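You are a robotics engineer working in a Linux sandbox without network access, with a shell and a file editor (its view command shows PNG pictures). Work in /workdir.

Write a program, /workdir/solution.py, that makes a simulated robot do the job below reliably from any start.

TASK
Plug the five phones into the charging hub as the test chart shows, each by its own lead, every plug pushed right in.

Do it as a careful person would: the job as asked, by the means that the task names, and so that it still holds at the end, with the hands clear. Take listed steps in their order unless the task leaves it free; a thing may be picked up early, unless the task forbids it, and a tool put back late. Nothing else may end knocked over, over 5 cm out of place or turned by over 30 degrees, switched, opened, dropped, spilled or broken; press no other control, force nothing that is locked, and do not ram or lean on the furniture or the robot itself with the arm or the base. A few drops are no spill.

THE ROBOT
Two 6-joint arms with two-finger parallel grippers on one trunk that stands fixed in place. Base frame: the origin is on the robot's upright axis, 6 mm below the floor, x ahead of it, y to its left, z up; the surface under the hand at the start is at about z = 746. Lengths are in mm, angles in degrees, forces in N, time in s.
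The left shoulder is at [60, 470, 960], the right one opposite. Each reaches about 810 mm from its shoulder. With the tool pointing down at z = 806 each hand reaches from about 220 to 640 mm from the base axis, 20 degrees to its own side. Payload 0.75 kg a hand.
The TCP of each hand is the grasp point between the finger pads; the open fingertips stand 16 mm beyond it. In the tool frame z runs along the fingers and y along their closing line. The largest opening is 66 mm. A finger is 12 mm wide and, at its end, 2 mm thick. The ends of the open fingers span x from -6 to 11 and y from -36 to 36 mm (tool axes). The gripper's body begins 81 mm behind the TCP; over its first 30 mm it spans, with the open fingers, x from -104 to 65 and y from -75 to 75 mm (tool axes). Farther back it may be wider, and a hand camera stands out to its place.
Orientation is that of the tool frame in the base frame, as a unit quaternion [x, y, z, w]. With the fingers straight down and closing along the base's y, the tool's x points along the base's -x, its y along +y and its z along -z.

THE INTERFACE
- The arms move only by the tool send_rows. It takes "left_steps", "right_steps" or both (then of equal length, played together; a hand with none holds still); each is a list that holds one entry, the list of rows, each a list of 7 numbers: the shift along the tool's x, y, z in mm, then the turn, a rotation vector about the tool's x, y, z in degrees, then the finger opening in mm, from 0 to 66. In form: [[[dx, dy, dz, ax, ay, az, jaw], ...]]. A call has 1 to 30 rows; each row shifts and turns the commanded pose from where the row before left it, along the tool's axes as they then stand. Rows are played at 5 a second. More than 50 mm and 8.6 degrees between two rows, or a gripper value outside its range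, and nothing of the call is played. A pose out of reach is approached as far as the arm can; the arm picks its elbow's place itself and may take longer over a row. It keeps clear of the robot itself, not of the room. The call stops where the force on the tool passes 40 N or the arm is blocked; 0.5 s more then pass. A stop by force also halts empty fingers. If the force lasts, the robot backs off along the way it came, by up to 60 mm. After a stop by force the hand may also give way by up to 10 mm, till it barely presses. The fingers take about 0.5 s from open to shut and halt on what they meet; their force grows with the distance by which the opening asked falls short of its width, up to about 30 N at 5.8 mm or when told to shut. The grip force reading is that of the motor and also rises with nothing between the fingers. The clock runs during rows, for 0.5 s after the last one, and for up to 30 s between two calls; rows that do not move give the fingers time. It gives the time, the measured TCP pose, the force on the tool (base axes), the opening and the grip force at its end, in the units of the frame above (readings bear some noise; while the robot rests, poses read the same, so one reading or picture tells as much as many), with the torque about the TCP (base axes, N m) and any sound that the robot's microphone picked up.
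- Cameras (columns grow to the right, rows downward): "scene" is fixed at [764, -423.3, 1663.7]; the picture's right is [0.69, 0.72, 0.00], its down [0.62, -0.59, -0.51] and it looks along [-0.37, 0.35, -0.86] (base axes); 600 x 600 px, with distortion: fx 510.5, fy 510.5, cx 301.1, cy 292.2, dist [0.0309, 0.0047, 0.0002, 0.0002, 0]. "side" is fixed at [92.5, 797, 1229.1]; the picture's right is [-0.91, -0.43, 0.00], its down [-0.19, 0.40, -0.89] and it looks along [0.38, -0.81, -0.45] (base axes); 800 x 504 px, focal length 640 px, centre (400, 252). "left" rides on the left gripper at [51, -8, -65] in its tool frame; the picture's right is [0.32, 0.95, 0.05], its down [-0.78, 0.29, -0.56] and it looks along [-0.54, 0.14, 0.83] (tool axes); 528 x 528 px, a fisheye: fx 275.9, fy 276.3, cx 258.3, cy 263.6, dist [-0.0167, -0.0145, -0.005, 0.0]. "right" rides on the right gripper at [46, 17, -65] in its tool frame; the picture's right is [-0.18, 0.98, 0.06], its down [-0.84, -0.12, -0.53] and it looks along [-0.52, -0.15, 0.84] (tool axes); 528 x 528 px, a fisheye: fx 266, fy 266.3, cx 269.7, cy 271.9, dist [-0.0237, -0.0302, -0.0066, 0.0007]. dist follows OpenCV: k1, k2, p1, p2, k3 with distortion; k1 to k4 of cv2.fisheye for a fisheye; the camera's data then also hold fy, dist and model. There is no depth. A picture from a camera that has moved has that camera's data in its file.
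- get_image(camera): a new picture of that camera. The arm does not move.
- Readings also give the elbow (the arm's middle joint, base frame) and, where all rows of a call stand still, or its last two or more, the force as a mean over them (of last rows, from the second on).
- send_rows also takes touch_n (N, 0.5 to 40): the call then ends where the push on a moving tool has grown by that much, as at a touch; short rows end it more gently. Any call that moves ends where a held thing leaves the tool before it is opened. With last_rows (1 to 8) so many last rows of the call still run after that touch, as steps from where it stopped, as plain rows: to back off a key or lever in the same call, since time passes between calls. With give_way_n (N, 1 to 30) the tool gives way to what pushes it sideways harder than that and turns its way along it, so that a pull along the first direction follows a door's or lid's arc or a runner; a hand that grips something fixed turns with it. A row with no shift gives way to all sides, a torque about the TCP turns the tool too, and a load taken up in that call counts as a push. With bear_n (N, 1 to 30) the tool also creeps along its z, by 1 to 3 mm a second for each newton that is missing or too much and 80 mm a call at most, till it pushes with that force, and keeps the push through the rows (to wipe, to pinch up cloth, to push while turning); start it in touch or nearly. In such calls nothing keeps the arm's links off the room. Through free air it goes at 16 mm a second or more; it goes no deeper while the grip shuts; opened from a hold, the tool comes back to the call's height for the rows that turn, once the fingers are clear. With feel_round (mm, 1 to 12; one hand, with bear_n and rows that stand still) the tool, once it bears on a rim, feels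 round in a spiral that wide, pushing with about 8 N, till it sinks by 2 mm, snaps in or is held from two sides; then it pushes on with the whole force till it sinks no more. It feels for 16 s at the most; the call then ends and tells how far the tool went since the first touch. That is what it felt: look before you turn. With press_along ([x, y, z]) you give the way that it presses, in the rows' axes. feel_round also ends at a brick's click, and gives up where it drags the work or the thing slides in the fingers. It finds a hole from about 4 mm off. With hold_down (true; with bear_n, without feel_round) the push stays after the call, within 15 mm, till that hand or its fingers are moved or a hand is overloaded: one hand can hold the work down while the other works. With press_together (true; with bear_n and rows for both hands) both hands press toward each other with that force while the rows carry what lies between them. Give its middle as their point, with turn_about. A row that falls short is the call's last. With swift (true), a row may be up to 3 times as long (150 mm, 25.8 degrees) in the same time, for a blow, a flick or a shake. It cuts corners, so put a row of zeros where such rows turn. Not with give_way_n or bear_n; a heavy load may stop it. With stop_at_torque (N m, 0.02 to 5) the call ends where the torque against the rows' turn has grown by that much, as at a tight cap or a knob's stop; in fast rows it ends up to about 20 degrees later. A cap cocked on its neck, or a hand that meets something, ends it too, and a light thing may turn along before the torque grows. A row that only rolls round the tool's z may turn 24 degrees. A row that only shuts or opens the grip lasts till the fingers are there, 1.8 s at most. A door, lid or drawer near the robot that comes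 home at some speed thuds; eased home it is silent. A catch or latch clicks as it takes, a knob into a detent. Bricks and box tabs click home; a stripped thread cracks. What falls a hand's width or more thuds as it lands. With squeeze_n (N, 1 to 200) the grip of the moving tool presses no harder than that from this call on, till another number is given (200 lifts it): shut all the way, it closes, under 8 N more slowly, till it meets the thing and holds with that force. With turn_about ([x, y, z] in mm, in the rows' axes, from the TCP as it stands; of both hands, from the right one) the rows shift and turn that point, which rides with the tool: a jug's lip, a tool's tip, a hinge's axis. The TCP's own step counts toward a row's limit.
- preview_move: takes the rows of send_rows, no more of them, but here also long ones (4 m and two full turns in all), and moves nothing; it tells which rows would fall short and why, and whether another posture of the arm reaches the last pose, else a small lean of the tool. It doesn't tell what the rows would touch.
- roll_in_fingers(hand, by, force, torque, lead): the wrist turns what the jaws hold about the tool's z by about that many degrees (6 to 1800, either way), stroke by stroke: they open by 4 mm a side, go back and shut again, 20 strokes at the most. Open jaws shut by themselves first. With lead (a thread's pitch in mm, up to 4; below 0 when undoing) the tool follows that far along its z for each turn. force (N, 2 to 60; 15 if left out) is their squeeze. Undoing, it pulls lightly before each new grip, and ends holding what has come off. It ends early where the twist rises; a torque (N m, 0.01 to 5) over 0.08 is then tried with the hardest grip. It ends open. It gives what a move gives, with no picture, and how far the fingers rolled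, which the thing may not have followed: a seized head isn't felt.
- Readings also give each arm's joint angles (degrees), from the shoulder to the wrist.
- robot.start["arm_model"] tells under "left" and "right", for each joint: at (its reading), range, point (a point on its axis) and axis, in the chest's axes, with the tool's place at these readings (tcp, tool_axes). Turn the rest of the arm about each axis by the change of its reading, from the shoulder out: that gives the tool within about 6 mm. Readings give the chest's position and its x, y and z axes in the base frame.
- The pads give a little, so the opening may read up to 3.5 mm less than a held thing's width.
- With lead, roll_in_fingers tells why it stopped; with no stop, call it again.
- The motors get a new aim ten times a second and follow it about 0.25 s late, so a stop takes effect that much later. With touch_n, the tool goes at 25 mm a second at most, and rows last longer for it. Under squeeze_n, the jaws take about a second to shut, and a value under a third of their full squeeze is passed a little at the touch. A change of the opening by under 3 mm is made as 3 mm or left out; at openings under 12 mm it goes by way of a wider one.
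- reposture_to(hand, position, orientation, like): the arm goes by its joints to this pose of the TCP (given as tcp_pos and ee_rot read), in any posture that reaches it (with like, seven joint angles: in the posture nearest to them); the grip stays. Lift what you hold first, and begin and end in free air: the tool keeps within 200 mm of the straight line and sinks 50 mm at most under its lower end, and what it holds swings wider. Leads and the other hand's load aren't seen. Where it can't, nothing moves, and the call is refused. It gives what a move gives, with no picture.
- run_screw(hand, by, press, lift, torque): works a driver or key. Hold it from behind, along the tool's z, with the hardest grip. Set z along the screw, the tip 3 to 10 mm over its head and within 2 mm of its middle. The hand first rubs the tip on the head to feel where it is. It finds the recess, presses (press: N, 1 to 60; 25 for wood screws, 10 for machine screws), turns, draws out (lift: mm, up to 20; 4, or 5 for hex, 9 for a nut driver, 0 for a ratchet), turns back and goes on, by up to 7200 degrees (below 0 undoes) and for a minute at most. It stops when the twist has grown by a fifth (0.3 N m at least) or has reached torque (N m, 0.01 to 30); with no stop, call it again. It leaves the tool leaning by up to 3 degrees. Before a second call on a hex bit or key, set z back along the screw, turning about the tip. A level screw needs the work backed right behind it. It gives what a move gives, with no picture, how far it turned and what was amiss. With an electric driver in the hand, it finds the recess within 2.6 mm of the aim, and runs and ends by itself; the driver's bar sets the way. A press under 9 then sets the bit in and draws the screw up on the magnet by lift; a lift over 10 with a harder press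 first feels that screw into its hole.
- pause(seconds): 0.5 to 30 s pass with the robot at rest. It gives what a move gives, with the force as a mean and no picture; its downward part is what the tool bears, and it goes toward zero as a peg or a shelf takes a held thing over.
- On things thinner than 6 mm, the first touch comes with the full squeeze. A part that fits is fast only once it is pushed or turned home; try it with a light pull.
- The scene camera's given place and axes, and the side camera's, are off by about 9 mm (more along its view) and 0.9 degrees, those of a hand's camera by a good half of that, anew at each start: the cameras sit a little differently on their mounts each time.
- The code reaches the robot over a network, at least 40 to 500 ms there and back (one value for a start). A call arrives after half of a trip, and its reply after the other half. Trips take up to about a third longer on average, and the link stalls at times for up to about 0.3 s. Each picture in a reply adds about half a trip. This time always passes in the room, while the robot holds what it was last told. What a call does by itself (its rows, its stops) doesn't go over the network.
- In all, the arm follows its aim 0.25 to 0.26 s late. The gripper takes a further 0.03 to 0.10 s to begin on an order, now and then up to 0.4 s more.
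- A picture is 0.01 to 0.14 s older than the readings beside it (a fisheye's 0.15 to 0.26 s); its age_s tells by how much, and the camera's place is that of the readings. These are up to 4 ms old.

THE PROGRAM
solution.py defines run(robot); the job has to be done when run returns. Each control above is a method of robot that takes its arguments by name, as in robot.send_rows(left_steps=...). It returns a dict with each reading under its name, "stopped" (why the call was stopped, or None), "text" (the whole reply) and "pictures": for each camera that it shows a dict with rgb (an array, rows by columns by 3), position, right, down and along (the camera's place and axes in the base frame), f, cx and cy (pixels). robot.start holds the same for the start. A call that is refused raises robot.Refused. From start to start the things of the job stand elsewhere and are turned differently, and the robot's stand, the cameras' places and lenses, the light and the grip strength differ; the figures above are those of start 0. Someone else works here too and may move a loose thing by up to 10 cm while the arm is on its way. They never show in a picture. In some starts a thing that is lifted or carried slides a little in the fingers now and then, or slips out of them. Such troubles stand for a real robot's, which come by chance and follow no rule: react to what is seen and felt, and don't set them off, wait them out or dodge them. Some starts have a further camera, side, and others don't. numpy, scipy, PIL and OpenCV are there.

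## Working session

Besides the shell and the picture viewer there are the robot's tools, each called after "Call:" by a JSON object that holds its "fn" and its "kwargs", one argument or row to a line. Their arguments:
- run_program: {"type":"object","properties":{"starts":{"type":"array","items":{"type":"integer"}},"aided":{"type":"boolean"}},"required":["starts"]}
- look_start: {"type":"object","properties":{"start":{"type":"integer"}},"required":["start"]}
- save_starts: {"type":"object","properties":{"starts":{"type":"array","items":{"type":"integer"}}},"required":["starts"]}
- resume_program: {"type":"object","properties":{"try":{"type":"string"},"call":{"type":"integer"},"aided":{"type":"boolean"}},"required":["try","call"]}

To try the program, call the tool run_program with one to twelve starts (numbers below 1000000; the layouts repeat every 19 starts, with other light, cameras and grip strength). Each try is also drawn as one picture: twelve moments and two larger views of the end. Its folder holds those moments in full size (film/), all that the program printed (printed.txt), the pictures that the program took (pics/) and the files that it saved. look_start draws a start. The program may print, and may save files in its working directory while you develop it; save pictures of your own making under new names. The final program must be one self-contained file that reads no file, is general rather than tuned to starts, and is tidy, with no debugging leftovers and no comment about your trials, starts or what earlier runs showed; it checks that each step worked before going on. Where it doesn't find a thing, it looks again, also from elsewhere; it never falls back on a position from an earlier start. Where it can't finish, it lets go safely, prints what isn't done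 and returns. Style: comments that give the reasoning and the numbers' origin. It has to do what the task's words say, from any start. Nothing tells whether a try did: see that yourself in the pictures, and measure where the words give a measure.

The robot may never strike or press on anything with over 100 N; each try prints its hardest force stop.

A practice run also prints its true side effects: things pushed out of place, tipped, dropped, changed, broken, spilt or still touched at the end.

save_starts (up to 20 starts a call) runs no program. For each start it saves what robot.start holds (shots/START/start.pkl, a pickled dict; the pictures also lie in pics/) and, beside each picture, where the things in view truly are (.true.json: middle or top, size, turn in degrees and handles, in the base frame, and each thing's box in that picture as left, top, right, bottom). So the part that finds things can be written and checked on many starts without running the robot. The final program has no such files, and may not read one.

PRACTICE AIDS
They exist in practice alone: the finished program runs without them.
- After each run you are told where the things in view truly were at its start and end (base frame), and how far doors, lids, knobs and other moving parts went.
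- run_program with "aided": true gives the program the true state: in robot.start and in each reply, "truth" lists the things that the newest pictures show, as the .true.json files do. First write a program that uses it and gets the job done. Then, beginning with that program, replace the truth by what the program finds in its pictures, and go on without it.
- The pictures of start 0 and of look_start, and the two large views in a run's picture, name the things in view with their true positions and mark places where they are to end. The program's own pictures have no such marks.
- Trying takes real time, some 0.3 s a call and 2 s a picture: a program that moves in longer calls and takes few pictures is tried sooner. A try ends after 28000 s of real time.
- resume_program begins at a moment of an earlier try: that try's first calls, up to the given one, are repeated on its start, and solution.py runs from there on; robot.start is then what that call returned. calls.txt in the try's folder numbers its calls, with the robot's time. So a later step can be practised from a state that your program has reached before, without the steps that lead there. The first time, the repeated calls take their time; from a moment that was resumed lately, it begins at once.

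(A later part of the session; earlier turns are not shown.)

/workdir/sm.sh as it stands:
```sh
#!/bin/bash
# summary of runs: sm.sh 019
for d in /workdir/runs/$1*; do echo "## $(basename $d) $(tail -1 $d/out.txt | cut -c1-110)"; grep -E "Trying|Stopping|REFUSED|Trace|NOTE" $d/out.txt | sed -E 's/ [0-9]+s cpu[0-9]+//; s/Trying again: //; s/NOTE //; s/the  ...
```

Call:
{"fn": "run_program", "kwargs": {
  "starts": [169195,710659,80468,319511,148722,618802,949441,561595,589944,813252,474597,263337]
}}

```text
start 169195: the program ran to its end; ended at 952 s after 466 calls; force stops 0; side effects: none; picture: runs/040_start169195/film.png
truly, at the start (base frame, mm): red test lead middle [470.0, 300.0, 749.0]; wide red plug middle [592.0, 390.0, 750.0], turned -76.0 degrees; slim red plug middle [546.0, 339.0, 750.0], turned -24.0 degrees; white test lead middle [299.0, 282.0, 751.0]; wide white plug middle [405.0, 209.0, 750.0], turned -137.0 degrees; slim white plug middle [379.0, 200.0, 750.0], turned -152.0 degrees; blue test lead middle [403.0, -213.0, 749.0]; wide blue plug middle [539.0, -276.0, 750.0], turned -122.0 degrees; slim blue plug middle [429.0, -325.0, 750.0], turned -165.0 degrees; yellow test lead middle [343.0, 326.0, 749.0]; wide yellow plug middle [398.0, 385.0, 750.0], turned -91.0 degrees; slim yellow plug middle [464.0, 407.0, 750.0], turned -70.0 degrees; grey test lead middle [608.0, -371.0, 748.0]; wide grey plug middle [648.0, -277.0, 750.0], turned -62.0 degrees; slim grey plug middle [724.0, -282.0, 750.0], turned -41.0 degrees; pink phone middle [553.0, 121.0, 813.0], turned -84.0 degrees
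truly, at the end (base frame, mm): red test lead middle [352.0, 50.0, 763.0]; wide red plug middle [413.0, 48.0, 770.0], turned -90.0 degrees; slim red plug middle [483.0, 32.0, 812.0], turned -84.0 degrees; white test lead middle [346.0, 58.0, 769.0]; wide white plug middle [420.0, -4.0, 769.0], turned -85.0 degrees; slim white plug middle [474.0, 113.0, 812.0], turned -84.0 degrees; blue test lead middle [377.0, -94.0, 765.0]; wide blue plug middle [425.0, -55.0, 769.0], turned -84.0 degrees; slim blue plug middle [500.0, -129.0, 812.0], turned 96.0 degrees; yellow test lead middle [354.0, -36.0, 776.0]; wide yellow plug middle [431.0, -106.0, 769.0], turned -84.0 degrees; slim yellow plug middle [491.0, -48.0, 812.0], turned 96.0 degrees; grey test lead middle [372.0, -240.0, 768.0]; wide grey plug middle [435.0, -157.0, 769.0], turned -84.0 degrees; slim grey plug middle [508.0, -209.0, 812.0], turned -84.0 degrees; orange phone middle [587.0, -201.0, 813.0], turned -84.0 degrees

start 710659: the program ran to its end; ended at 1218 s after 617 calls; force stops 0; side effects: none; picture: runs/040_start710659/film.png
truly, at the start (base frame, mm): red test lead middle [473.0, 240.0, 741.0]; wide red plug middle [578.0, 315.0, 744.0], turned -64.0 degrees; slim red plug middle [595.0, 277.0, 743.0], turned -64.0 degrees; white test lead middle [301.0, 166.0, 741.0]; wide white plug middle [421.0, 215.0, 744.0], turned -83.0 degrees; slim white plug middle [432.0, 149.0, 743.0], turned -77.0 degrees; blue test lead middle [326.0, -291.0, 741.0]; wide blue plug middle [428.0, -220.0, 744.0], turned -98.0 degrees; slim blue plug middle [467.0, -333.0, 743.0], turned -100.0 degrees; yellow test lead middle [308.0, 315.0, 741.0]; wide yellow plug middle [335.0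, 443.0, 744.0], turned -37.0 degrees; slim yellow plug middle [428.0, 386.0, 743.0], turned -55.0 degrees; grey test lead middle [555.0, -356.0, 741.0]; slim grey plug middle [643.0, -343.0, 743.0], turned -18.0 degrees; green phone middle [564.0, -6.0, 808.0], turned -84.0 degrees; purple phone middle [573.0, -89.0, 808.0], turned -84.0 degrees
truly, at the end (base frame, mm): red test lead middle [347.0, 100.0, 761.0]; wide red plug middle [404.0, 90.0, 764.0], turned -85.0 degrees; slim red plug middle [474.0, 69.0, 807.0], turned -84.0 degrees; white test lead middle [339.0, 117.0, 756.0]; wide white plug middle [410.0, 34.0, 764.0], turned -84.0 degrees; slim white plug middle [464.0, 152.0, 807.0], turned -84.0 degrees; blue test lead middle [356.0, -117.0, 759.0]; wide blue plug middle [416.0, -22.0, 764.0], turned -83.0 degrees; slim blue plug middle [492.0, -98.0, 807.0], turned -84.0 degrees; yellow test lead middle [376.0, -65.0, 791.0]; wide yellow plug middle [422.0, -77.0, 764.0], turned -84.0 degrees; slim yellow plug middle [482.0, -13.0, 808.0], turned -85.0 degrees; grey test lead middle [374.0, -222.0, 760.0]; wide grey plug middle [428.0, -133.0, 765.0], turned -83.0 degrees; slim grey plug middle [501.0, -181.0, 807.0], turned -84.0 degrees; pink phone middle [547.0, 161.0, 808.0], turned -84.0 degrees

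start 80468: the program ran to its end; ended at 911 s after 446 calls; force stops 0; side effects: none; picture: runs/040_start80468/film.png
truly, at the start (base frame, mm): red test lead middle [396.0, 341.0, 747.0]; wide red plug middle [514.0, 393.0, 749.0], turned -62.0 degrees; slim red plug middle [492.0, 363.0, 747.0], turned -117.0 degrees; white test lead middle [339.0, 108.0, 746.0]; wide white plug middle [356.0, 235.0, 748.0], turned -16.0 degrees; slim white plug middle [429.0, 206.0, 747.0], turned -32.0 degrees; blue test lead middle [272.0, -235.0, 746.0]; wide blue plug middle [423.0, -219.0, 748.0], turned -75.0 degrees; slim blue plug middle [347.0, -239.0, 747.0], turned -72.0 degrees; yellow test lead middle [290.0, 521.0, 747.0]; wide yellow plug middle [407.0, 474.0, 748.0], turned -93.0 degrees; slim yellow plug middle [366.0, 431.0, 747.0], turned -154.0 degrees; grey test lead middle [440.0, -349.0, 746.0]; slim grey plug middle [563.0, -385.0, 747.0], turned -101.0 degrees; green phone middle [507.0, -20.0, 808.0], turned -87.0 degrees; purple phone middle [511.0, -99.0, 808.0], turned -87.0 degrees
truly, at the end (base frame, mm): red test lead middle [278.0, 84.0, 768.0]; wide red plug middle [353.0, 83.0, 768.0], turned -87.0 degrees; slim red plug middle [426.0, 55.0, 808.0], turned -87.0 degrees; white test lead middle [286.0, 80.0, 768.0]; wide white plug middle [356.0, 28.0, 768.0], turned -88.0 degrees; slim white plug middle [422.0, 133.0, 808.0], turned -87.0 degrees; blue test lead middle [341.0, -26.0, 764.0]; wide blue plug middle [359.0, -28.0, 768.0], turned -87.0 degrees; slim blue plug middle [434.0, -102.0, 808.0], turned -88.0 degrees; yellow test lead middle [300.0, -7.0, 769.0]; wide yellow plug middle [362.0,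 -83.0, 768.0], turned -88.0 degrees; slim yellow plug middle [430.0, -24.0, 808.0], turned -88.0 degrees; grey test lead middle [299.0, -211.0, 766.0]; wide grey plug middle [364.0, -138.0, 768.0], turned -87.0 degrees; slim grey plug middle [438.0, -181.0, 808.0], turned -86.0 degrees; orange phone middle [516.0, -177.0, 808.0], turned -87.0 degrees

start 319511: the program ran to its end; ended at 894 s after 456 calls; force stops 0; side effects: none; picture: runs/040_start319511/film.png
truly, at the start (base frame, mm): red test lead middle [337.0, 349.0, 735.0]; wide red plug middle [422.0, 450.0, 738.0], turned -57.0 degrees; slim red plug middle [443.0, 414.0, 737.0], turned -57.0 degrees; white test lead middle [403.0, 443.0, 737.0]; wide white plug middle [524.0, 404.0, 738.0], turned -117.0 degrees; slim white plug middle [504.0, 367.0, 737.0], turned -117.0 degrees; blue test lead middle [369.0, -239.0, 735.0]; wide blue plug middle [398.0, -129.0, 738.0], turned -49.0 degrees; slim blue plug middle [472.0, -139.0, 737.0], turned -27.0 degrees; yellow test lead middle [432.0, 526.0, 735.0]; wide yellow plug middle [551.0, 481.0, 738.0], turned -102.0 degrees; slim yellow plug middle [541.0, 464.0, 737.0], turned -120.0 degrees; grey test lead middle [571.0, -256.0, 735.0]; wide grey plug middle [709.0, -286.0, 738.0], turned -122.0 degrees; slim grey plug middle [653.0, -337.0, 737.0], turned -92.0 degrees; purple phone middle [574.0, -1.0, 802.0], turned -86.0 degrees
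truly, at the end (base frame, mm): red test lead middle [333.0, 156.0, 761.0]; wide red plug middle [413.0, 185.0, 759.0], turned -86.0 degrees; slim red plug middle [481.0, 162.0, 802.0], turned -86.0 degrees; white test lead middle [344.0, 206.0, 759.0]; wide white plug middle [417.0, 130.0, 758.0], turned -87.0 degrees; slim white plug middle [476.0, 246.0, 802.0], turned -86.0 degrees; blue test lead middle [349.0, -14.0, 755.0]; wide blue plug middle [420.0, 74.0, 758.0], turned -86.0 degrees; slim blue plug middle [491.0, -7.0, 802.0], turned -86.0 degrees; yellow test lead middle [346.0, 55.0, 757.0]; wide yellow plug middle [424.0, 18.0, 758.0], turned -86.0 degrees; slim yellow plug middle [486.0, 78.0, 802.0], turned -86.0 degrees; grey test lead middle [440.0, -75.0, 759.0]; wide grey plug middle [427.0, -38.0, 758.0], turned -86.0 degrees; slim grey plug middle [497.0, -91.0, 802.0], turned -84.0 degrees; pink phone middle [559.0, 252.0, 802.0], turned -86.0 degrees

start 148722: the program ran to its end; ended at 987 s after 451 calls; force stops 0; side effects: none; picture: runs/040_start148722/film.png
truly, at the start (base frame, mm): red test lead middle [295.0, 427.0, 740.0]; wide red plug middle [414.0, 368.0, 742.0], turned -134.0 degrees; slim red plug middle [380.0, 340.0, 741.0], turned -134.0 degrees; white test lead middle [409.0, 228.0, 740.0]; wide white plug middle [518.0, 271.0, 742.0], turned -101.0 degrees; slim white plug middle [545.0, 220.0, 741.0], turned -81.0 degrees; blue test lead middle [339.0, -173.0, 740.0]; wide blue plug middle [398.0, -262.0, 742.0], turned -117.0 degrees; slim blue plug middle [439.0, -257.0, 741.0], turned -139.0 degrees; yellow test lead middle [606.0, 363.0, 740.0]; wide yellow plug middle [700.0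, 270.0, 742.0], turned -165.0 degrees; slim yellow plug middle [598.0, 223.0, 741.0], turned -171.0 degrees; grey test lead middle [467.0, -401.0, 740.0]; wide grey plug middle [593.0, -340.0, 742.0], turned -84.0 degrees; slim grey plug middle [585.0, -430.0, 741.0], turned -63.0 degrees; purple phone middle [582.0, -121.0, 804.0], turned -89.0 degrees
truly, at the end (base frame, mm): red test lead middle [359.0, 75.0, 759.0]; wide red plug middle [432.0, 64.0, 761.0], turned -89.0 degrees; slim red plug middle [500.0, 39.0, 803.0], turned -89.0 degrees; white test lead middle [364.0, 76.0, 760.0]; wide white plug middle [433.0, 11.0, 761.0], turned -90.0 degrees; slim white plug middle [499.0, 120.0, 803.0], turned -89.0 degrees; blue test lead middle [417.0, -36.0, 757.0]; wide blue plug middle [433.0, -43.0, 761.0], turned -87.0 degrees; slim blue plug middle [502.0, -122.0, 803.0], turned -90.0 degrees; yellow test lead middle [361.0, -68.0, 759.0]; wide yellow plug middle [434.0, -96.0, 761.0], turned -89.0 degrees; slim yellow plug middle [501.0, -42.0, 803.0], turned -88.0 degrees; grey test lead middle [362.0, -218.0, 760.0]; wide grey plug middle [435.0, -149.0, 761.0], turned -89.0 degrees; slim grey plug middle [504.0, -203.0, 804.0], turned -89.0 degrees; orange phone middle [583.0, -202.0, 804.0], turned -89.0 degrees

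start 618802: the program ran to its end; ended at 1019 s after 473 calls; force stops 0; side effects: none; picture: runs/040_start618802/film.png
truly, at the start (base frame, mm): red test lead middle [511.0, 338.0, 740.0]; wide red plug middle [599.0, 396.0, 743.0], turned -66.0 degrees; slim red plug middle [659.0, 350.0, 742.0], turned -66.0 degrees; white test lead middle [319.0, 300.0, 742.0]; wide white plug middle [390.0, 254.0, 743.0], turned -92.0 degrees; slim white plug middle [417.0, 206.0, 742.0], turned -142.0 degrees; blue test lead middle [365.0, -265.0, 741.0]; wide blue plug middle [470.0, -191.0, 743.0], turned -64.0 degrees; slim blue plug middle [487.0, -230.0, 742.0], turned -65.0 degrees; yellow test lead middle [286.0, 574.0, 740.0]; wide yellow plug middle [390.0, 550.0, 743.0], turned -152.0 degrees; slim yellow plug middle [363.0, 454.0, 742.0], turned -172.0 degrees; grey test lead middle [426.0, -307.0, 741.0]; wide grey plug middle [555.0, -313.0, 743.0], turned -102.0 degrees; slim grey plug middle [545.0, -354.0, 742.0], turned -102.0 degrees; pink phone middle [585.0, 232.0, 806.0], turned -85.0 degrees
truly, at the end (base frame, mm): red test lead middle [366.0, 128.0, 762.0]; wide red plug middle [442.0, 165.0, 763.0], turned -86.0 degrees; slim red plug middle [512.0, 142.0, 806.0], turned -85.0 degrees; white test lead middle [377.0, 175.0, 758.0]; wide white plug middle [447.0, 108.0, 764.0], turned -85.0 degrees; slim white plug middle [503.0, 226.0, 806.0], turned -86.0 degrees; blue test lead middle [402.0, -45.0, 754.0]; wide blue plug middle [452.0, 53.0, 763.0], turned -84.0 degrees; slim blue plug middle [527.0, -23.0, 806.0], turned -85.0 degrees; yellow test lead middle [403.0, -25.0, 758.0]; wide yellow plug middle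 [457.0, -2.0, 763.0], turned -86.0 degrees; slim yellow plug middle [519.0, 59.0, 806.0], turned -83.0 degrees; grey test lead middle [435.0, -90.0, 771.0]; wide grey plug middle [463.0, -58.0, 763.0], turned -85.0 degrees; slim grey plug middle [535.0, -107.0, 806.0], turned -83.0 degrees; pink phone middle [586.0, 233.0, 806.0], turned -85.0 degrees

start 949441: the program ran to its end; ended at 925 s after 482 calls; force stops 0; side effects: none; picture: runs/040_start949441/film.png
truly, at the start (base frame, mm): red test lead middle [549.0, 294.0, 750.0]; wide red plug middle [675.0, 305.0, 752.0], turned -56.0 degrees; slim red plug middle [665.0, 264.0, 751.0], turned -119.0 degrees; white test lead middle [353.0, 297.0, 750.0]; wide white plug middle [489.0, 337.0, 752.0], turned -93.0 degrees; slim white plug middle [460.0, 207.0, 751.0], turned -112.0 degrees; blue test lead middle [334.0, -150.0, 752.0]; wide blue plug middle [470.0, -176.0, 753.0], turned -104.0 degrees; slim blue plug middle [429.0, -177.0, 751.0], turned -57.0 degrees; yellow test lead middle [361.0, 464.0, 750.0]; wide yellow plug middle [435.0, 541.0, 752.0], turned -85.0 degrees; slim yellow plug middle [512.0, 457.0, 751.0], turned -109.0 degrees; grey test lead middle [502.0, -253.0, 750.0]; wide grey plug middle [598.0, -227.0, 752.0], turned -122.0 degrees; slim grey plug middle [640.0, -303.0, 751.0], turned -117.0 degrees; purple phone middle [582.0, -58.0, 818.0], turned -88.0 degrees
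truly, at the end (base frame, mm): red test lead middle [359.0, 84.0, 772.0]; wide red plug middle [428.0, 136.0, 772.0], turned -89.0 degrees; slim red plug middle [493.0, 111.0, 817.0], turned -88.0 degrees; white test lead middle [350.0, 127.0, 785.0]; wide white plug middle [429.0, 80.0, 772.0], turned -88.0 degrees; slim white plug middle [490.0, 198.0, 818.0], turned -88.0 degrees; blue test lead middle [370.0, -43.0, 770.0]; wide blue plug middle [431.0, 24.0, 773.0], turned -88.0 degrees; slim blue plug middle [497.0, -60.0, 818.0], turned -88.0 degrees; yellow test lead middle [363.0, 42.0, 779.0]; wide yellow plug middle [432.0, -31.0, 772.0], turned -89.0 degrees; slim yellow plug middle [495.0, 26.0, 818.0], turned -89.0 degrees; grey test lead middle [408.0, -54.0, 773.0]; wide grey plug middle [433.0, -88.0, 772.0], turned -87.0 degrees; slim grey plug middle [499.0, -143.0, 818.0], turned -97.0 degrees; pink phone middle [575.0, 200.0, 818.0], turned -88.0 degrees

start 561595: the program ran to its end; ended at 950 s after 480 calls; force stops 0; side effects: none; picture: runs/040_start561595/film.png
truly, at the start (base frame, mm): red test lead middle [564.0, 362.0, 736.0]; wide red plug middle [665.0, 351.0, 738.0], turned -151.0 degrees; slim red plug middle [677.0, 292.0, 737.0], turned -135.0 degrees; white test lead middle [506.0, 247.0, 736.0]; wide white plug middle [661.0, 231.0, 738.0], turned -111.0 degrees; slim white plug middle [576.0, 209.0, 737.0], turned -63.0 degrees; blue test lead middle [283.0, -116.0, 735.0]; wide blue plug middle [418.0, -132.0, 738.0], turned -101.0 degrees; slim blue plug middle [347.0, -219.0, 737.0], turned -171.0 degrees; yellow test lead middle [349.0, 421.0, 735.0]; wide yellow plug middle [494.0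, 485.0, 738.0], turned -74.0 degrees; slim yellow plug middle [445.0, 363.0, 737.0], turned -74.0 degrees; grey test lead middle [434.0, -406.0, 736.0]; wide grey plug middle [524.0, -343.0, 738.0], turned -66.0 degrees; slim grey plug middle [572.0, -367.0, 737.0], turned -68.0 degrees; purple phone middle [590.0, -139.0, 804.0], turned -95.0 degrees
truly, at the end (base frame, mm): red test lead middle [387.0, 92.0, 758.0]; wide red plug middle [458.0, 71.0, 759.0], turned -96.0 degrees; slim red plug middle [520.0, 40.0, 803.0], turned -95.0 degrees; white test lead middle [390.0, 109.0, 760.0]; wide white plug middle [453.0, 16.0, 758.0], turned -96.0 degrees; slim white plug middle [528.0, 125.0, 803.0], turned -95.0 degrees; blue test lead middle [364.0, -113.0, 757.0]; wide blue plug middle [449.0, -41.0, 758.0], turned -95.0 degrees; slim blue plug middle [506.0, -132.0, 803.0], turned -95.0 degrees; yellow test lead middle [384.0, -20.0, 761.0]; wide yellow plug middle [444.0, -96.0, 758.0], turned -95.0 degrees; slim yellow plug middle [513.0, -46.0, 804.0], turned -95.0 degrees; grey test lead middle [355.0, -209.0, 757.0]; wide grey plug middle [439.0, -152.0, 758.0], turned -94.0 degrees; slim grey plug middle [498.0, -217.0, 804.0], turned -95.0 degrees; orange phone middle [583.0, -225.0, 804.0], turned -95.0 degrees

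start 589944: the program ran to its end; ended at 1124 s after 483 calls; force stops 0; side effects: none; picture: runs/040_start589944/film.png
truly, at the start (base frame, mm): red test lead middle [297.0, 490.0, 749.0]; wide red plug middle [416.0, 449.0, 751.0], turned -114.0 degrees; slim red plug middle [399.0, 410.0, 750.0], turned -116.0 degrees; white test lead middle [403.0, 362.0, 749.0]; wide white plug middle [526.0, 382.0, 751.0], turned -118.0 degrees; slim white plug middle [526.0, 334.0, 750.0], turned -91.0 degrees; blue test lead middle [472.0, -190.0, 749.0]; slim blue plug middle [607.0, -230.0, 750.0], turned -109.0 degrees; yellow test lead middle [427.0, 466.0, 749.0]; wide yellow plug middle [535.0, 463.0, 751.0], turned -72.0 degrees; slim yellow plug middle [549.0, 423.0, 750.0], turned -72.0 degrees; grey test lead middle [369.0, -300.0, 749.0]; wide grey plug middle [484.0, -300.0, 751.0], turned -138.0 degrees; slim grey plug middle [485.0, -376.0, 750.0], turned -117.0 degrees; pink phone middle [510.0, 252.0, 817.0], turned -86.0 degrees; purple phone middle [527.0, -6.0, 817.0], turned -86.0 degrees
truly, at the end (base frame, mm): red test lead middle [286.0, 173.0, 772.0]; wide red plug middle [369.0, 174.0, 770.0], turned -86.0 degrees; slim red plug middle [431.0, 160.0, 817.0], turned -86.0 degrees; white test lead middle [296.0, 200.0, 771.0]; wide white plug middle [372.0, 122.0, 769.0], turned -86.0 degrees; slim white plug middle [426.0, 246.0, 816.0], turned -86.0 degrees; blue test lead middle [299.0, -10.0, 769.0]; wide blue plug middle [375.0, 70.0, 770.0], turned -86.0 degrees; slim blue plug middle [442.0, -12.0, 817.0], turned -85.0 degrees; yellow test lead middle [321.0, 104.0, 771.0]; wide yellow plug middle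 [379.0, 19.0, 770.0], turned -86.0 degrees; slim yellow plug middle [437.0, 74.0, 817.0], turned -86.0 degrees; grey test lead middle [312.0, -119.0, 770.0]; wide grey plug middle [382.0, -33.0, 769.0], turned -87.0 degrees; slim grey plug middle [448.0, -97.0, 816.0], turned -85.0 degrees; pink phone middle [511.0, 252.0, 817.0], turned -86.0 degrees

start 813252: the program ran to its end; ended at 857 s after 439 calls; force stops 0; side effects: none; picture: runs/040_start813252/film.png
truly, at the start (base frame, mm): red test lead middle [354.0, 317.0, 733.0]; wide red plug middle [485.0, 335.0, 734.0], turned -64.0 degrees; slim red plug middle [446.0, 349.0, 734.0], turned -123.0 degrees; white test lead middle [331.0, 202.0, 732.0]; wide white plug middle [459.0, 212.0, 734.0], turned -106.0 degrees; slim white plug middle [435.0, 116.0, 734.0], turned -132.0 degrees; blue test lead middle [346.0, -319.0, 732.0]; wide blue plug middle [502.0, -344.0, 734.0], turned -109.0 degrees; slim blue plug middle [405.0, -332.0, 734.0], turned -53.0 degrees; yellow test lead middle [484.0, 253.0, 733.0]; wide yellow plug middle [640.0, 281.0, 734.0], turned -84.0 degrees; slim yellow plug middle [554.0, 249.0, 734.0], turned -61.0 degrees; grey test lead middle [341.0, -475.0, 733.0]; wide grey plug middle [436.0, -387.0, 734.0], turned -40.0 degrees; slim grey plug middle [451.0, -441.0, 734.0], turned -71.0 degrees; pink phone middle [552.0, 112.0, 798.0], turned -91.0 degrees
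truly, at the end (base frame, mm): red test lead middle [328.0, 11.0, 753.0]; wide red plug middle [405.0, 50.0, 753.0], turned -91.0 degrees; slim red plug middle [468.0, 31.0, 798.0], turned -92.0 degrees; white test lead middle [338.0, 91.0, 753.0]; wide white plug middle [404.0, -1.0, 753.0], turned -91.0 degrees; slim white plug middle [470.0, 114.0, 798.0], turned -91.0 degrees; blue test lead middle [342.0, -128.0, 758.0]; wide blue plug middle [403.0, -52.0, 753.0], turned -91.0 degrees; slim blue plug middle [465.0, -137.0, 798.0], turned -91.0 degrees; yellow test lead middle [326.0, -76.0, 752.0]; wide yellow plug middle [403.0, -103.0, 753.0], turned -91.0 degrees; slim yellow plug middle [467.0, -53.0, 798.0], turned -91.0 degrees; grey test lead middle [331.0, -164.0, 761.0]; wide grey plug middle [402.0, -154.0, 753.0], turned -91.0 degrees; slim grey plug middle [464.0, -220.0, 798.0], turned -92.0 degrees; orange phone middle [546.0, -222.0, 798.0], turned -91.0 degrees

start 474597: the program ran to its end; ended at 928 s after 446 calls; force stops 0; side effects: none; picture: runs/040_start474597/film.png
truly, at the start (base frame, mm): red test lead middle [443.0, 334.0, 737.0]; wide red plug middle [569.0, 313.0, 739.0], turned -109.0 degrees; slim red plug middle [554.0, 273.0, 738.0], turned -109.0 degrees; white test lead middle [377.0, 287.0, 738.0]; wide white plug middle [438.0, 223.0, 739.0], turned -146.0 degrees; slim white plug middle [499.0, 214.0, 738.0], turned -134.0 degrees; blue test lead middle [360.0, -279.0, 737.0]; wide blue plug middle [480.0, -246.0, 739.0], turned -77.0 degrees; slim blue plug middle [490.0, -286.0, 738.0], turned -77.0 degrees; yellow test lead middle [357.0, 426.0, 737.0]; wide yellow plug middle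 [483.0, 438.0, 739.0], turned -100.0 degrees; slim yellow plug middle [482.0, 402.0, 738.0], turned -98.0 degrees; grey test lead middle [307.0, -481.0, 736.0]; wide grey plug middle [442.0, -406.0, 739.0], turned -77.0 degrees; slim grey plug middle [402.0, -524.0, 738.0], turned -39.0 degrees; pink phone middle [545.0, 102.0, 800.0], turned -86.0 degrees
truly, at the end (base frame, mm): red test lead middle [366.0, 87.0, 766.0]; wide red plug middle [401.0, 38.0, 759.0], turned -86.0 degrees; slim red plug middle [471.0, 16.0, 800.0], turned -86.0 degrees; white test lead middle [336.0, 70.0, 753.0]; wide white plug middle [405.0, -16.0, 758.0], turned -86.0 degrees; slim white plug middle [466.0, 96.0, 800.0], turned -86.0 degrees; blue test lead middle [338.0, -151.0, 756.0]; wide blue plug middle [408.0, -70.0, 758.0], turned -85.0 degrees; slim blue plug middle [482.0, -145.0, 800.0], turned -86.0 degrees; yellow test lead middle [342.0, -70.0, 759.0]; wide yellow plug middle [412.0, -123.0, 758.0], turned -86.0 degrees; slim yellow plug middle [477.0, -64.0, 800.0], turned -86.0 degrees; grey test lead middle [345.0, -242.0, 758.0]; wide grey plug middle [416.0, -176.0, 758.0], turned -86.0 degrees; slim grey plug middle [488.0, -226.0, 800.0], turned -86.0 degrees; orange phone middle [567.0, -220.0, 800.0], turned -86.0 degrees

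start 263337: the program ran to its end; ended at 966 s after 501 calls; force stops 0; side effects: none; picture: runs/040_start263337/film.png
truly, at the start (base frame, mm): red test lead middle [336.0, 198.0, 750.0]; wide red plug middle [469.0, 235.0, 752.0], turned -89.0 degrees; slim red plug middle [452.0, 180.0, 751.0], turned -76.0 degrees; white test lead middle [419.0, 274.0, 751.0]; wide white plug middle [518.0, 246.0, 752.0], turned -107.0 degrees; slim white plug middle [535.0, 196.0, 751.0], turned -106.0 degrees; blue test lead middle [282.0, -165.0, 750.0]; wide blue plug middle [419.0, -252.0, 752.0], turned -122.0 degrees; slim blue plug middle [291.0, -239.0, 751.0], turned -101.0 degrees; yellow test lead middle [578.0, 326.0, 750.0]; wide yellow plug middle [646.0, 213.0, 752.0], turned -166.0 degrees; slim yellow plug middle [618.0, 221.0, 751.0], turned -125.0 degrees; grey test lead middle [297.0, -317.0, 750.0]; wide grey plug middle [392.0, -334.0, 752.0], turned -56.0 degrees; slim grey plug middle [424.0, -329.0, 751.0], turned -125.0 degrees; purple phone middle [519.0, -167.0, 815.0], turned -96.0 degrees
truly, at the end (base frame, mm): red test lead middle [315.0, -12.0, 769.0]; wide red plug middle [391.0, 34.0, 770.0], turned -96.0 degrees; slim red plug middle [455.0, 4.0, 814.0], turned -96.0 degrees; white test lead middle [332.0, 78.0, 769.0]; wide white plug middle [386.0, -18.0, 771.0], turned -96.0 degrees; slim white plug middle [463.0, 85.0, 814.0], turned -96.0 degrees; blue test lead middle [295.0, -136.0, 770.0]; wide blue plug middle [381.0, -71.0, 771.0], turned -96.0 degrees; slim blue plug middle [439.0, -159.0, 814.0], turned -96.0 degrees; yellow test lead middle [332.0, -34.0, 770.0]; wide yellow plug middle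 [376.0, -123.0, 771.0], turned -96.0 degrees; slim yellow plug middle [447.0, -77.0, 814.0], turned -95.0 degrees; grey test lead middle [290.0, -243.0, 769.0]; wide grey plug middle [370.0, -176.0, 771.0], turned -95.0 degrees; slim grey plug middle [431.0, -240.0, 814.0], turned -96.0 degrees; orange phone middle [511.0, -248.0, 815.0], turned -96.0 degrees
```

```bash
cd /workdir && ./sm.sh 040 40 | grep -v "put down\|crossing"
```

```text
## 040_start148722 [451 986s cpu72] All five phones are plugged in as the chart shows.
## 040_start169195 [466 952s cpu76] All five phones are plugged in as the chart shows.
## 040_start263337 [501 966s cpu80] All five phones are plugged in as the chart shows.
## 040_start319511 [456 894s cpu65] All five phones are plugged in as the chart shows.
[190] blocked [4.48 1.71 8.12] [-9.6 -0.7 15.2]
[192] slim yellow is hemmed in.
[317] right arm does not reach [705. -283].
[325] right arm does not reach [705. -283].
## 040_start474597 [446 928s cpu81] All five phones are plugged in as the chart shows.
## 040_start561595 [480 950s cpu80] All five phones are plugged in as the chart shows.
## 040_start589944 [483 1123s cpu79] All five phones are plugged in as the chart shows.
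[398] blocked [2.6 1.76 6.2 ] [-9.8 1.5 21.7]
[400] wide red is hemmed in.
## 040_start618802 [473 1019s cpu77] All five phones are plugged in as the chart shows.
[254] haul wide white [499.06 226.26 743.21] [463.31 215.29 743.21] 15 [
[359] haul slim red [668.4 340.54 743.21] [503.78 362.47 743.21] 0 [359.
[373] haul slim red [668.68 340.52 743.21] [521.78 364.47 743.21] 0 [377
[402] missed slim red [0.15 0. ] [0.81 -2.58 -1.15]
## 040_start710659 [617 1218s cpu101] All five phones are plugged in as the chart shows.
[418] check wide grey False [np.float64(5.349921257834671), np.float64(5
[449] wide grey cannot be made out between fingers.
[454] right STOP: arm was blocked; commanded pose is now measured one).
[521] check wide yellow False [np.float64(0.7163446439134598), np.float6
[535] check slim yellow False []
## 040_start80468 [446 911s cpu71] All five phones are plugged in as the chart shows.
[220] missed wide yellow [-0.54 0. ] [0.09 -3.97 -5.33]
## 040_start813252 [439 857s cpu73] All five phones are plugged in as the chart shows.
## 040_start949441 [482 925s cpu70] All five phones are plugged in as the chart shows.
[189] haul slim red [666.47 268.17 753.48] [519.84 320.81 753.48] 0 [384
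[203] haul slim red [666.44 268.18 753.48] [474.84 326.81 753.48] 0 [339
```

```bash
cd /workdir && ls && cat build.sh && wc -l src/*.py && cat sm.sh && cat lg.sh
```

```text
__pycache__
build.sh
dev
lg.sh
pics
res.sh
runs
shots
sm.sh
solution.py
src
src_022
src_026
src_029
src_033
src_035
src_039
src_040
start0
tools
v
#!/bin/bash
# usage: build.sh [extra files...]  -> development build;  build.sh final -> final program
cd /workdir
if [ "$1" = final ]; then cat src/*.py | grep -v '#DBG' > solution.py; else cat src/*.py "$@" dev/harness.py > solution.py; fi
python3 -m py_compile solution.py
    97 src/00_head.py
   301 src/10_arm.py
   285 src/20_view.py
   211 src/30_ports.py
    70 src/40_chart.py
   347 src/50_plugs.py
   167 src/60_looking.py
   734 src/70_job.py
  2212 total
#!/bin/bash
# summary of runs: sm.sh 019
for d in /workdir/runs/$1*; do echo "## $(basename $d) $(tail -1 $d/out.txt | cut -c1-110)"; grep -E "Trying|Stopping|REFUSED|Trace|NOTE" $d/out.txt | sed -E 's/ [0-9]+s cpu[0-9]+//; s/Trying again: //; s/NOTE //; s/the //g; s/ plug//; s/ +/ /g; s/\[ /[/; s/\. 7[0-9][0-9]\.[0-9 ]*\]/]/; s/arm was stopped \(stopped in row [0-9]+ \([a-z]+ hand\)/STOP/' | cut -c1-72 | head -${2:-12}; done
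#!/bin/bash
# lg.sh run from to [pattern]
awk -v a=$2 -v b=$3 '{n=substr($1,2)+0} n>=a && n<=b' /workdir/runs/$1/out.txt | grep -E "${4:-.}" | grep -v snapshot | sed -E 's/ [0-9]+s cpu[0-9]+//; s/ +/ /g; s/array//g; s/\[ /[/g; s/ \]/]/g' | cut -c1-${5:-170}
```

```bash
cd /workdir && cat src/00_head.py src/10_arm.py
```

```text
"""Plug five phones into the charging hub as the test chart shows."""
import collections
import functools
import itertools

import cv2
import numpy as np
from scipy import special
from scipy.optimize import least_squares, linear_sum_assignment
from scipy.spatial import ConvexHull
from scipy.spatial.transform import Rotation

cv2.setNumThreads(1)


class Trouble(Exception):
    """A step did not work; the message says which."""


# ---------------------------------------------------------------- geometry

UP = np.array([0.0, 0.0, 1.0])
CORNERS = np.array(list(itertools.product((-0.5, 0.5), repeat=3)))


def turn(vector):
    """Rotation matrix of a rotation vector (radians)."""
    return cv2.Rodrigues(np.asarray(vector, float))[0]


def turn_vector(matrix):
    return Rotation.from_matrix(matrix).as_rotvec()


def heading(yaw):
    """Level frame whose x points `yaw` radians left of the base's x."""
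    return turn(UP * yaw)


def tool_axes(yaw, lean, roll=0.0):
    """Fingers down, closing across the heading, then leaned so that they point ahead along it (radians)."""
    return heading(yaw) @ turn([roll, 0, 0]) @ turn([0, -lean, 0]) @ np.diag([-1.0, 1.0, -1.0])


def wrap(angle):
    return (angle + np.pi) % (2 * np.pi) - np.pi


def unit(vector):
    return vector / np.linalg.norm(vector, axis=-1, keepdims=True)


def cross(a, b):
    """np.cross without its overhead, which would dominate the kinematics."""
    return a[..., [1, 2, 0]] * b[..., [2, 0, 1]] - a[..., [2, 0, 1]] * b[..., [1, 2, 0]]


def hidden(points, eye, corners):
    """Which points the convex solid with these corners hides from the eye."""
    planes = ConvexHull(corners).equations
    outside, slope = planes[:, :3] @ eye + planes[:, 3], (points - eye) @ planes[:, :3].T + 1e-12
    crossing = -outside / slope
    return np.where(slope < 0, crossing, 0).max(-1) < np.minimum(np.where(slope > 0, crossing, 1).min(-1), 1)


def blur(image, sigma):
    return cv2.GaussianBlur(image, (0, 0), sigma)


def disc(radius):
    return (np.hypot(*np.indices((2 * radius + 1,) * 2) - radius) < radius + 0.4).astype(np.uint8)


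def masked_blur(image, mask, sigma):
    """Local mean over the masked pixels alone."""
    weight = blur(mask, sigma) + 1e-4
    if image.ndim == 3:
        return blur(image * mask[..., None], sigma) / weight[..., None]
    return blur(image * mask, sigma) / weight


def peak(score):
    """Sub-pixel (row, column) of a map's maximum, its value and its weakest curvature; None on the border."""
    i, j = np.unravel_index(score.argmax(), score.shape)
    if not (0 < i < score.shape[0] - 1 and 0 < j < score.shape[1] - 1):
        return None
    s = score[i - 1:i + 2, j - 1:j + 2].tolist()
    gi, gj = (s[2][1] - s[0][1]) / 2, (s[1][2] - s[1][0]) / 2
    a, c = 2 * s[1][1] - s[2][1] - s[0][1], 2 * s[1][1] - s[1][2] - s[1][0]
    b = (s[2][0] + s[0][2] - s[2][2] - s[0][0]) / 4
    det = a * c - b * b
    if det <= 1e-12:
        return np.array([i, j], float), s[1][1], 0.0
    shift = np.clip([(c * gi - b * gj) / det, (a * gj - b * gi) / det], -1, 1)
    return shift + [i, j], s[1][1], (a + c) / 2 - np.hypot((a - c) / 2, b)


# ---------------------------------------------------------------- the arms

JOINTS = [0, 1, 3, 4, 5, 6]     # the third of the seven readings is a joint that this arm lacks
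JAW_OPEN = 66.0
# Corners of a finger in the tool frame, y counted from its pad; traced from the hand cameras' pictures.
FINGER = np.array([[x, y, 16.0] for x in (8.3, -2.3) for y in (0, 2)]
                  + [[x, y, -52.0] for x in (22, -25) for y in (7, 30)] + [[-25, y, -85.0] for y in (7, 45)])
STIFFNESS = np.array([78.0, 270, 250, 52, 80, 20])      # of the joints, N m a radian; measured by pressing
MOST_BEND = 0.12        # radians; with a joint 7.5 degrees off its order, the robot takes the arm to be blocked

# What calibration finds for an arm, and how far each part is expected to be off (radians, mm, pixels).
ZEROS, MOUNT_SHIFT, MOUNT_TURN, FLEX, BASE_SHIFT, BASE_TILT, LENS = (
    slice(0, 6), slice(6, 9), slice(9, 12), slice(12, 18), slice(18, 21), slice(21, 23), slice(23, 26))
ERROR_SPREAD = np.r_[[0.02] * 3, [0.05] * 3, [5.0] * 3, [0.008] * 3, [0.001] * 3, [0.005] * 3,
                     [1.5] * 3, [0.005] * 2, 0.003, 1.0, 1.0]


class Chain:
    """One arm's kinematics: as the motors read it, and as it truly stands once calibrated."""

    def __init__(self, start, side):
        model = start["arm_model"][side]
        chest, axes = np.array(start["chest position"]), np.array(start["chest axes"])
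        self.at = np.radians(model["at"])[JOINTS]
        self.range = np.radians(model["range"])[JOINTS]
        self.points = np.array(model["point"])[JOINTS] @ axes + chest
        self.axes = unit(np.array(model["axis"])[JOINTS] @ axes)
        self.tcp = np.array(model["tcp"]) @ axes + chest
        self.tool = Rotation.from_matrix((np.array(model["tool_axes"]) @ axes).T).as_matrix()
        eye, eye_axes = picture_pose(start["pictures"][side])
        self.given_mount = self.tool.T @ (eye - self.tcp), self.tool.T @ eye_axes
        self.errors = np.zeros(len(ERROR_SPREAD))

    def links(self, q):
        """TCP, tool axes, and each joint's axis and a point on it."""
        R, shift = np.eye(3), np.zeros(3)
        axes, points = np.empty((6, 3)), np.empty((6, 3))
        for j in range(6):
            axes[j], points[j] = R @ self.axes[j], R @ self.points[j] + shift
            R = R @ turn(self.axes[j] * (q[j] - self.at[j]))
            shift = points[j] - R @ self.points[j]
        return R @ self.tcp + shift, R @ self.tool, axes, points

    def jacobian(self, q, point=None):
        tcp, _, axes, points = self.links(q)
        return np.vstack([cross(axes, (tcp if point is None else point) - points).T, axes.T])

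    def weight(self, q):
        """Torque of gravity on each joint (N m), with rough masses: only its pattern matters, its size is fitted."""
        tcp, _, axes, points = self.links(q)
        torque = np.zeros(6)
        for kg, place, last in ((0.8, 0.3 * points[1] + 0.7 * points[2], 2), (0.75, points[3], 3),
                                (0.9, 0.58 * points[4] + 0.42 * tcp, 5)):
            torque[:last] -= kg * 9.81e-3 * cross(axes, place - points)[:last, 2]
        return torque

    def solve(self, p, R, q):
        """Motor angles near q at which the pose is read; None where there are none."""
        q = np.array(q, float)
        for _ in range(30):
            tcp, tool, axes, points = self.links(q)
            J = np.vstack([cross(axes, tcp - points).T, axes.T * 200])
            miss = np.r_[p - tcp, cv2.Rodrigues(R @ tool.T)[0].ravel() * 200]
            if miss @ miss < 1e-4:
                return q
            step = np.linalg.solve(J.T @ J + np.eye(6), J.T @ miss)
            q += step * min(1.0, 0.4 / np.abs(step).max())
            q[2] = max(q[2], 0.22)      # the elbow is straight at 11 degrees; never go through that
        return None

    def true_pose(self, q):
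        e = self.errors
        tcp, tool, _, points = self.links(q + e[ZEROS] + e[FLEX] * self.weight(q))
        tilt = turn([*e[BASE_TILT], 0])
        return points[1] + tilt @ (tcp - points[1]) + e[BASE_SHIFT], tilt @ tool

    def true_solve(self, p, R, q):
        """Motor angles at which the tool truly has this pose; None where there are none."""
        e = self.errors
        tilt, shoulder = turn([*e[BASE_TILT], 0]), self.points[1]
        bent = self.solve(shoulder + tilt.T @ (p - e[BASE_SHIFT] - shoulder), tilt.T @ R, q + e[ZEROS])
        return None if bent is None else bent - e[ZEROS] - e[FLEX] * self.weight(bent - e[ZEROS])

    def mount(self):
        """The camera's true place and axes in the tool frame."""
        return (self.given_mount[0] + self.errors[MOUNT_SHIFT],
                turn(self.errors[MOUNT_TURN]) @ self.given_mount[1])

    def postures(self, p, R):
        """The motor angles, wrist bent one way and the other, at which the tool truly has this pose."""
        upper, fore = self.points[2] - self.points[1], self.points[4] - self.points[2]
        wrist = p - R[:, 2] * np.linalg.norm(self.tcp - self.points[4]) - self.points[1]
        a, b, d = np.linalg.norm([upper, fore, wrist], axis=1)
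        if not 100 < d < a + b:
            return []
        upper, fore, line = (np.arctan2(np.hypot(v[0], v[1]), v[2]) for v in (upper, fore, wrist))
        shoulder = line - np.arccos((a * a + d * d - b * b) / (2 * a * d)) - upper
        elbow = line + np.arccos((b * b + d * d - a * a) / (2 * b * d)) - fore - shoulder
        q = np.array([np.arctan2(wrist[1], wrist[0]) * self.axes[0, 2], self.at[1] + shoulder, self.at[2] + elbow, 0, 0, 0])
        _, tool, axes, _ = self.links(q)
        M, senses = tool.T @ R, np.sign((axes[3:] * tool.T[[2, 1, 2]]).sum(1))
        found = []
        for way in (1, -1):
            q[3:] = senses * [np.arctan2(way * M[1, 2], way * M[0, 2]), way * np.arccos(np.clip(M[2, 2], -1, 1)),
                              np.arctan2(way * M[2, 1], -way * M[2, 0])]
            found.append(self.true_solve(p, R, q - self.errors[ZEROS]))
        return [q for q in found if q is not None and self.margin(q) > 1.5]

    def margin(self, q):
        return np.degrees(min((q - self.range[:, 0]).min(), (self.range[:, 1] - q).min()))

    def room(self, p, R):
        """Degrees left to a joint's stop, a straight elbow or wrist, or the trunk; below 0 if out of reach."""
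        rooms = [-90.0]
        for q in self.postures(p, R):
            # The robot keeps the hand's root, 130 mm behind the TCP, up to 232 mm ahead; 3 mm count as a degree.
            tcp, tool, _, _ = self.links(q)
            trunk = (tcp[0] - 130 * tool[0, 2] - 232) / 3
            # The elbow counts half: it turns twice as far as the shoulder for the same reach.
            rooms.append(min(self.margin(q), (np.degrees(q[2]) - 24) / 2, abs(np.degrees(q[4])) - 4, trunk))
        return max(rooms)


class Arm:
    """Moves one hand to true poses.

    Each joint is a spring with dry friction: it rests `sag` from its order and starts to move only once the
    order is a further `band` away. Both are learned from the moves themselves and added to every order.
    """

    def __init__(self, robot, side):
        self.robot, self.side = robot, side
        self.sign = 1.0 if side == "left" else -1.0
        self.chain = Chain(robot.start, side)
        self.lens = Lens(robot.start["pictures"][side])
        self.snaps = 0                  # how many have been heard
        self.take_reading(robot.start)
        self.order = self.q.copy()
        self.ordered_p, self.ordered_R = self.chain.links(self.order)[:2]
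        self.asides = []                # how far left of where they were seen this hand has felt the ports to be
        self.jaw = JAW_OPEN
        self.way = np.zeros(6)          # the side of its friction band on which each joint's order lies
        self.trim = np.zeros(6)         # what the fitted lag missed at the present posture
        self.lags = [[] for _ in range(6)]
        self.lag_fit = self.first_lag_fit()

    @staticmethod
    def first_lag_fit():
        """Per joint: offset, sag per N m, band, band per N m; sizes typical of this kind of arm."""
        return np.radians([[0, 0, 0.25, 0], [0, -0.14, 0.2, 0.05], [0, -0.18, 0.2, 0.06],
                           [0, -0.5, 0.15, 0], [0, -0.4, 0.12, 0], [0, 0, 0.3, 0]])

    def take_reading(self, reply):
        """The joint angles come in tenths of a degree (1 mm at the hand); the TCP reading sharpens them."""
        self.reply = reply
        self.snaps += "snap" in reply.get("text", "")
        q = np.radians(reply[self.side + "_joint angles"])[JOINTS]
        tcp, tool, _, _ = self.chain.links(q)
        read = Rotation.from_quat(reply[self.side + "_ee_rot"]).as_matrix()
        weight = np.array([20.0] * 3 + [1000.0] * 3)
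        miss = np.r_[reply[self.side + "_tcp_pos"] - tcp, turn_vector(read @ tool.T)] * weight
        J = self.chain.jacobian(q) * weight[:, None]
        self.q = q + np.linalg.solve(J.T @ J + np.eye(6) * 1e6, J.T @ miss)
        self.p, self.R = self.chain.true_pose(self.q)
        self.width = reply[self.side + "_width"]
        self.force = np.array(reply.get(self.side + "_mean force", reply[self.side + "_wrist_force"]))

    def lag(self, q, way):
        """How far the order must lie from q to bring each joint there, moving in the sense `way`."""
        load = self.chain.weight(q)
        return (self.lag_fit * np.c_[np.ones(6), load, way, way * np.abs(load)]).sum(1)

    def at_ease(self):
        """The order under which the arm stays where it is and presses on nothing."""
        return self.q + self.lag(self.q, np.zeros(6))

    def learn_lag(self, moved):
        load = self.chain.weight(self.q)
        prior = np.diag([0.05, 4.0, 0.5, 25.0])
        for j in np.flatnonzero(moved):
            self.lags[j].append([1, load[j], self.way[j], self.way[j] * abs(load[j]), self.order[j] - self.q[j]])
            rows = np.array(self.lags[j][-120:])
            A, b = rows[:, :4], rows[:, 4]
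            self.lag_fit[j] = np.linalg.solve(A.T @ A + prior, A.T @ b + prior @ self.first_lag_fit()[j])

    def rows(self, orders):
        """Rows that take the ordered pose through these joint orders, split where one would be too long.

        The robot rounds each row. Rounding them here first keeps its ordered pose from drifting away from ours.
        """
        rows = []
        for order in orders:
            self.order = np.array(order)
            p, R = self.chain.links(order)[:2]
            angle = np.degrees(np.linalg.norm(turn_vector(self.ordered_R.T @ R)))
            for parts in range(int(max(np.linalg.norm(p - self.ordered_p) / 49, angle / 8.4)) + 1, 0, -1):
                shift = np.round((p - self.ordered_p) @ self.ordered_R / parts, 1)
                twist = np.round(np.degrees(turn_vector(self.ordered_R.T @ R)) / parts, 2)
                self.ordered_p = self.ordered_p + self.ordered_R @ shift
                self.ordered_R = self.ordered_R @ turn(np.radians(twist))
                rows.append([*shift.tolist(), *twist.tolist(), self.jaw])
        return rows

    def play(self, orders, **options):
        rows = self.rows(orders)
        for k in range(0, len(rows), 30):
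            self.take_reading(self.robot.send_rows(**{self.side + "_steps": [rows[k:k + 30]]}, **options))
            if self.reply["stopped"] or "out of reach" in self.reply["text"]:
                why = self.reply["stopped"] or "out of reach"
                self.regain()
                raise Trouble(f"the {self.side} arm was stopped ({why})")

    def regain(self):
        """At the start and after a stop the robot's order is unknown; reposture_to sets it to a known pose."""
        order = self.at_ease()
        p, R = self.chain.links(order)[:2]
        like = np.insert(np.degrees(order), 2, 0.0)
        try:
            self.take_reading(self.robot.reposture_to(hand=self.side, position=p.tolist(), like=like.tolist(),
                                                      orientation=Rotation.from_matrix(R).as_quat().tolist()))
        except self.robot.Refused:
            pass
        self.order, self.ordered_p, self.ordered_R, self.way = order, p, R, np.zeros(6)

    def path(self, points, R, step=30.0):
        """Joint angles that lead the TCP in straight lines through the points and leave the tool with axes R.

        On the way the wrist's joints just turn evenly. Holding the tool's axes to a course instead would whip
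        the forearm round whenever the wrist comes near to straight.
        """
        def effort(q):
            return abs(q[3] - self.q[3]) + 4 * max(0.0, abs(q[3]) - 1.7)

        goal = min(self.chain.postures(np.asarray(points[-1], float), R), key=effort, default=None)
        if goal is None:
            raise Trouble(f"the {self.side} arm does not reach {np.round(points[-1])}")
        corners = np.array([self.p, *points], float)
        lengths = np.linalg.norm(np.diff(corners, axis=0), axis=1) + 1e-6
        turning = lengths.copy()
        if len(lengths) > 2:            # rise and descend with hardly any turning
            turning[[0, -1]] *= 0.15
        shares = np.r_[0, np.cumsum(turning)] / turning.sum()
        low, high = self.chain.range[:3, 0] + [0.04, 0.04, 0.35], self.chain.range[:3, 1] - 0.04
        path = []
        for k, length in enumerate(lengths):
            swing = np.degrees(np.abs(goal - self.q).max()) * (shares[k + 1] - shares[k])
            for part in np.linspace(0, 1, int(max(length / step, swing / 7)) + 2)[1:]:
                q = self.q + (goal - self.q) * (shares[k] + part * (shares[k + 1] - shares[k]))
                for _ in range(3):
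                    J = self.chain.jacobian(q)[:3, :3]
                    miss = corners[k] + part * (corners[k + 1] - corners[k]) - self.chain.true_pose(q)[0]
                    q[:3] = np.clip(q[:3] + np.linalg.solve(J.T @ J + 100 * np.eye(3), J.T @ miss), low, high)
                path.append(q)
        return path[:-1] + [goal]

    def move(self, p, R, step=30.0, free=True):
        self.follow(self.path([p], R, step), free)

    def follow(self, path, free=True):
        """Go through joint angles. Only a move that ends in free air tells how the joints lag."""
        if len(path) > 2:               # ease into the end, so that no joint coasts past it
            path[-1:] = [path[-2] + (path[-1] - path[-2]) * share for share in (0.6, 0.9, 1.0)]
        orders, before, run = [], self.q, np.zeros(6)
        for q in path:
            change = q - before
            run = np.where(change * run < 0, 0, run) + change
            self.way = np.clip(self.way + change / np.radians(0.1), -1, 1)
            self.trim *= np.exp(-np.abs(change).max() / np.radians(15))
            orders.append(q + self.lag(q, self.way) + self.trim)
            before = q
        self.play(orders + orders[-1:])
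        moved = free & (np.abs(run) > np.radians(0.5)) & (np.abs(path[-1] - self.q) < np.radians(2.0))
        self.learn_lag(moved)
        missed = self.order - self.q - self.lag(self.q, self.way)
        self.trim += 0.6 * moved * (missed - self.trim)

    def press(self, p, R, point, loads, lead):
        """Bend the joints' springs so that a point of the tool exerts these loads (force and torque) in turn.

        `lead` is how far the order lay ahead of the joints as they came this way through free air.
        """
        q = self.chain.true_solve(p, R, self.q)
        if q is None:
            raise Trouble(f"the {self.side} arm is at the end of its reach")
        J = self.chain.jacobian(self.q + self.chain.errors[ZEROS], self.p + self.R @ point)
        J[:3] /= 1000
        orders = self.q + np.clip(q - self.q + lead + loads @ J / STIFFNESS, -MOST_BEND, MOST_BEND)
        self.play([(self.order + orders[0]) / 2, *orders])

    def relax(self):
        self.way = np.zeros(6)
        self.play([(self.order + self.at_ease()) / 2, self.at_ease()])

    def grip(self, jaw, rows=3, **options):
        self.jaw = float(jaw)
        self.play([self.order] * rows, **options)

    def look(self):
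        return View(self, self.robot.get_image(camera=self.side)["pictures"][self.side])
```

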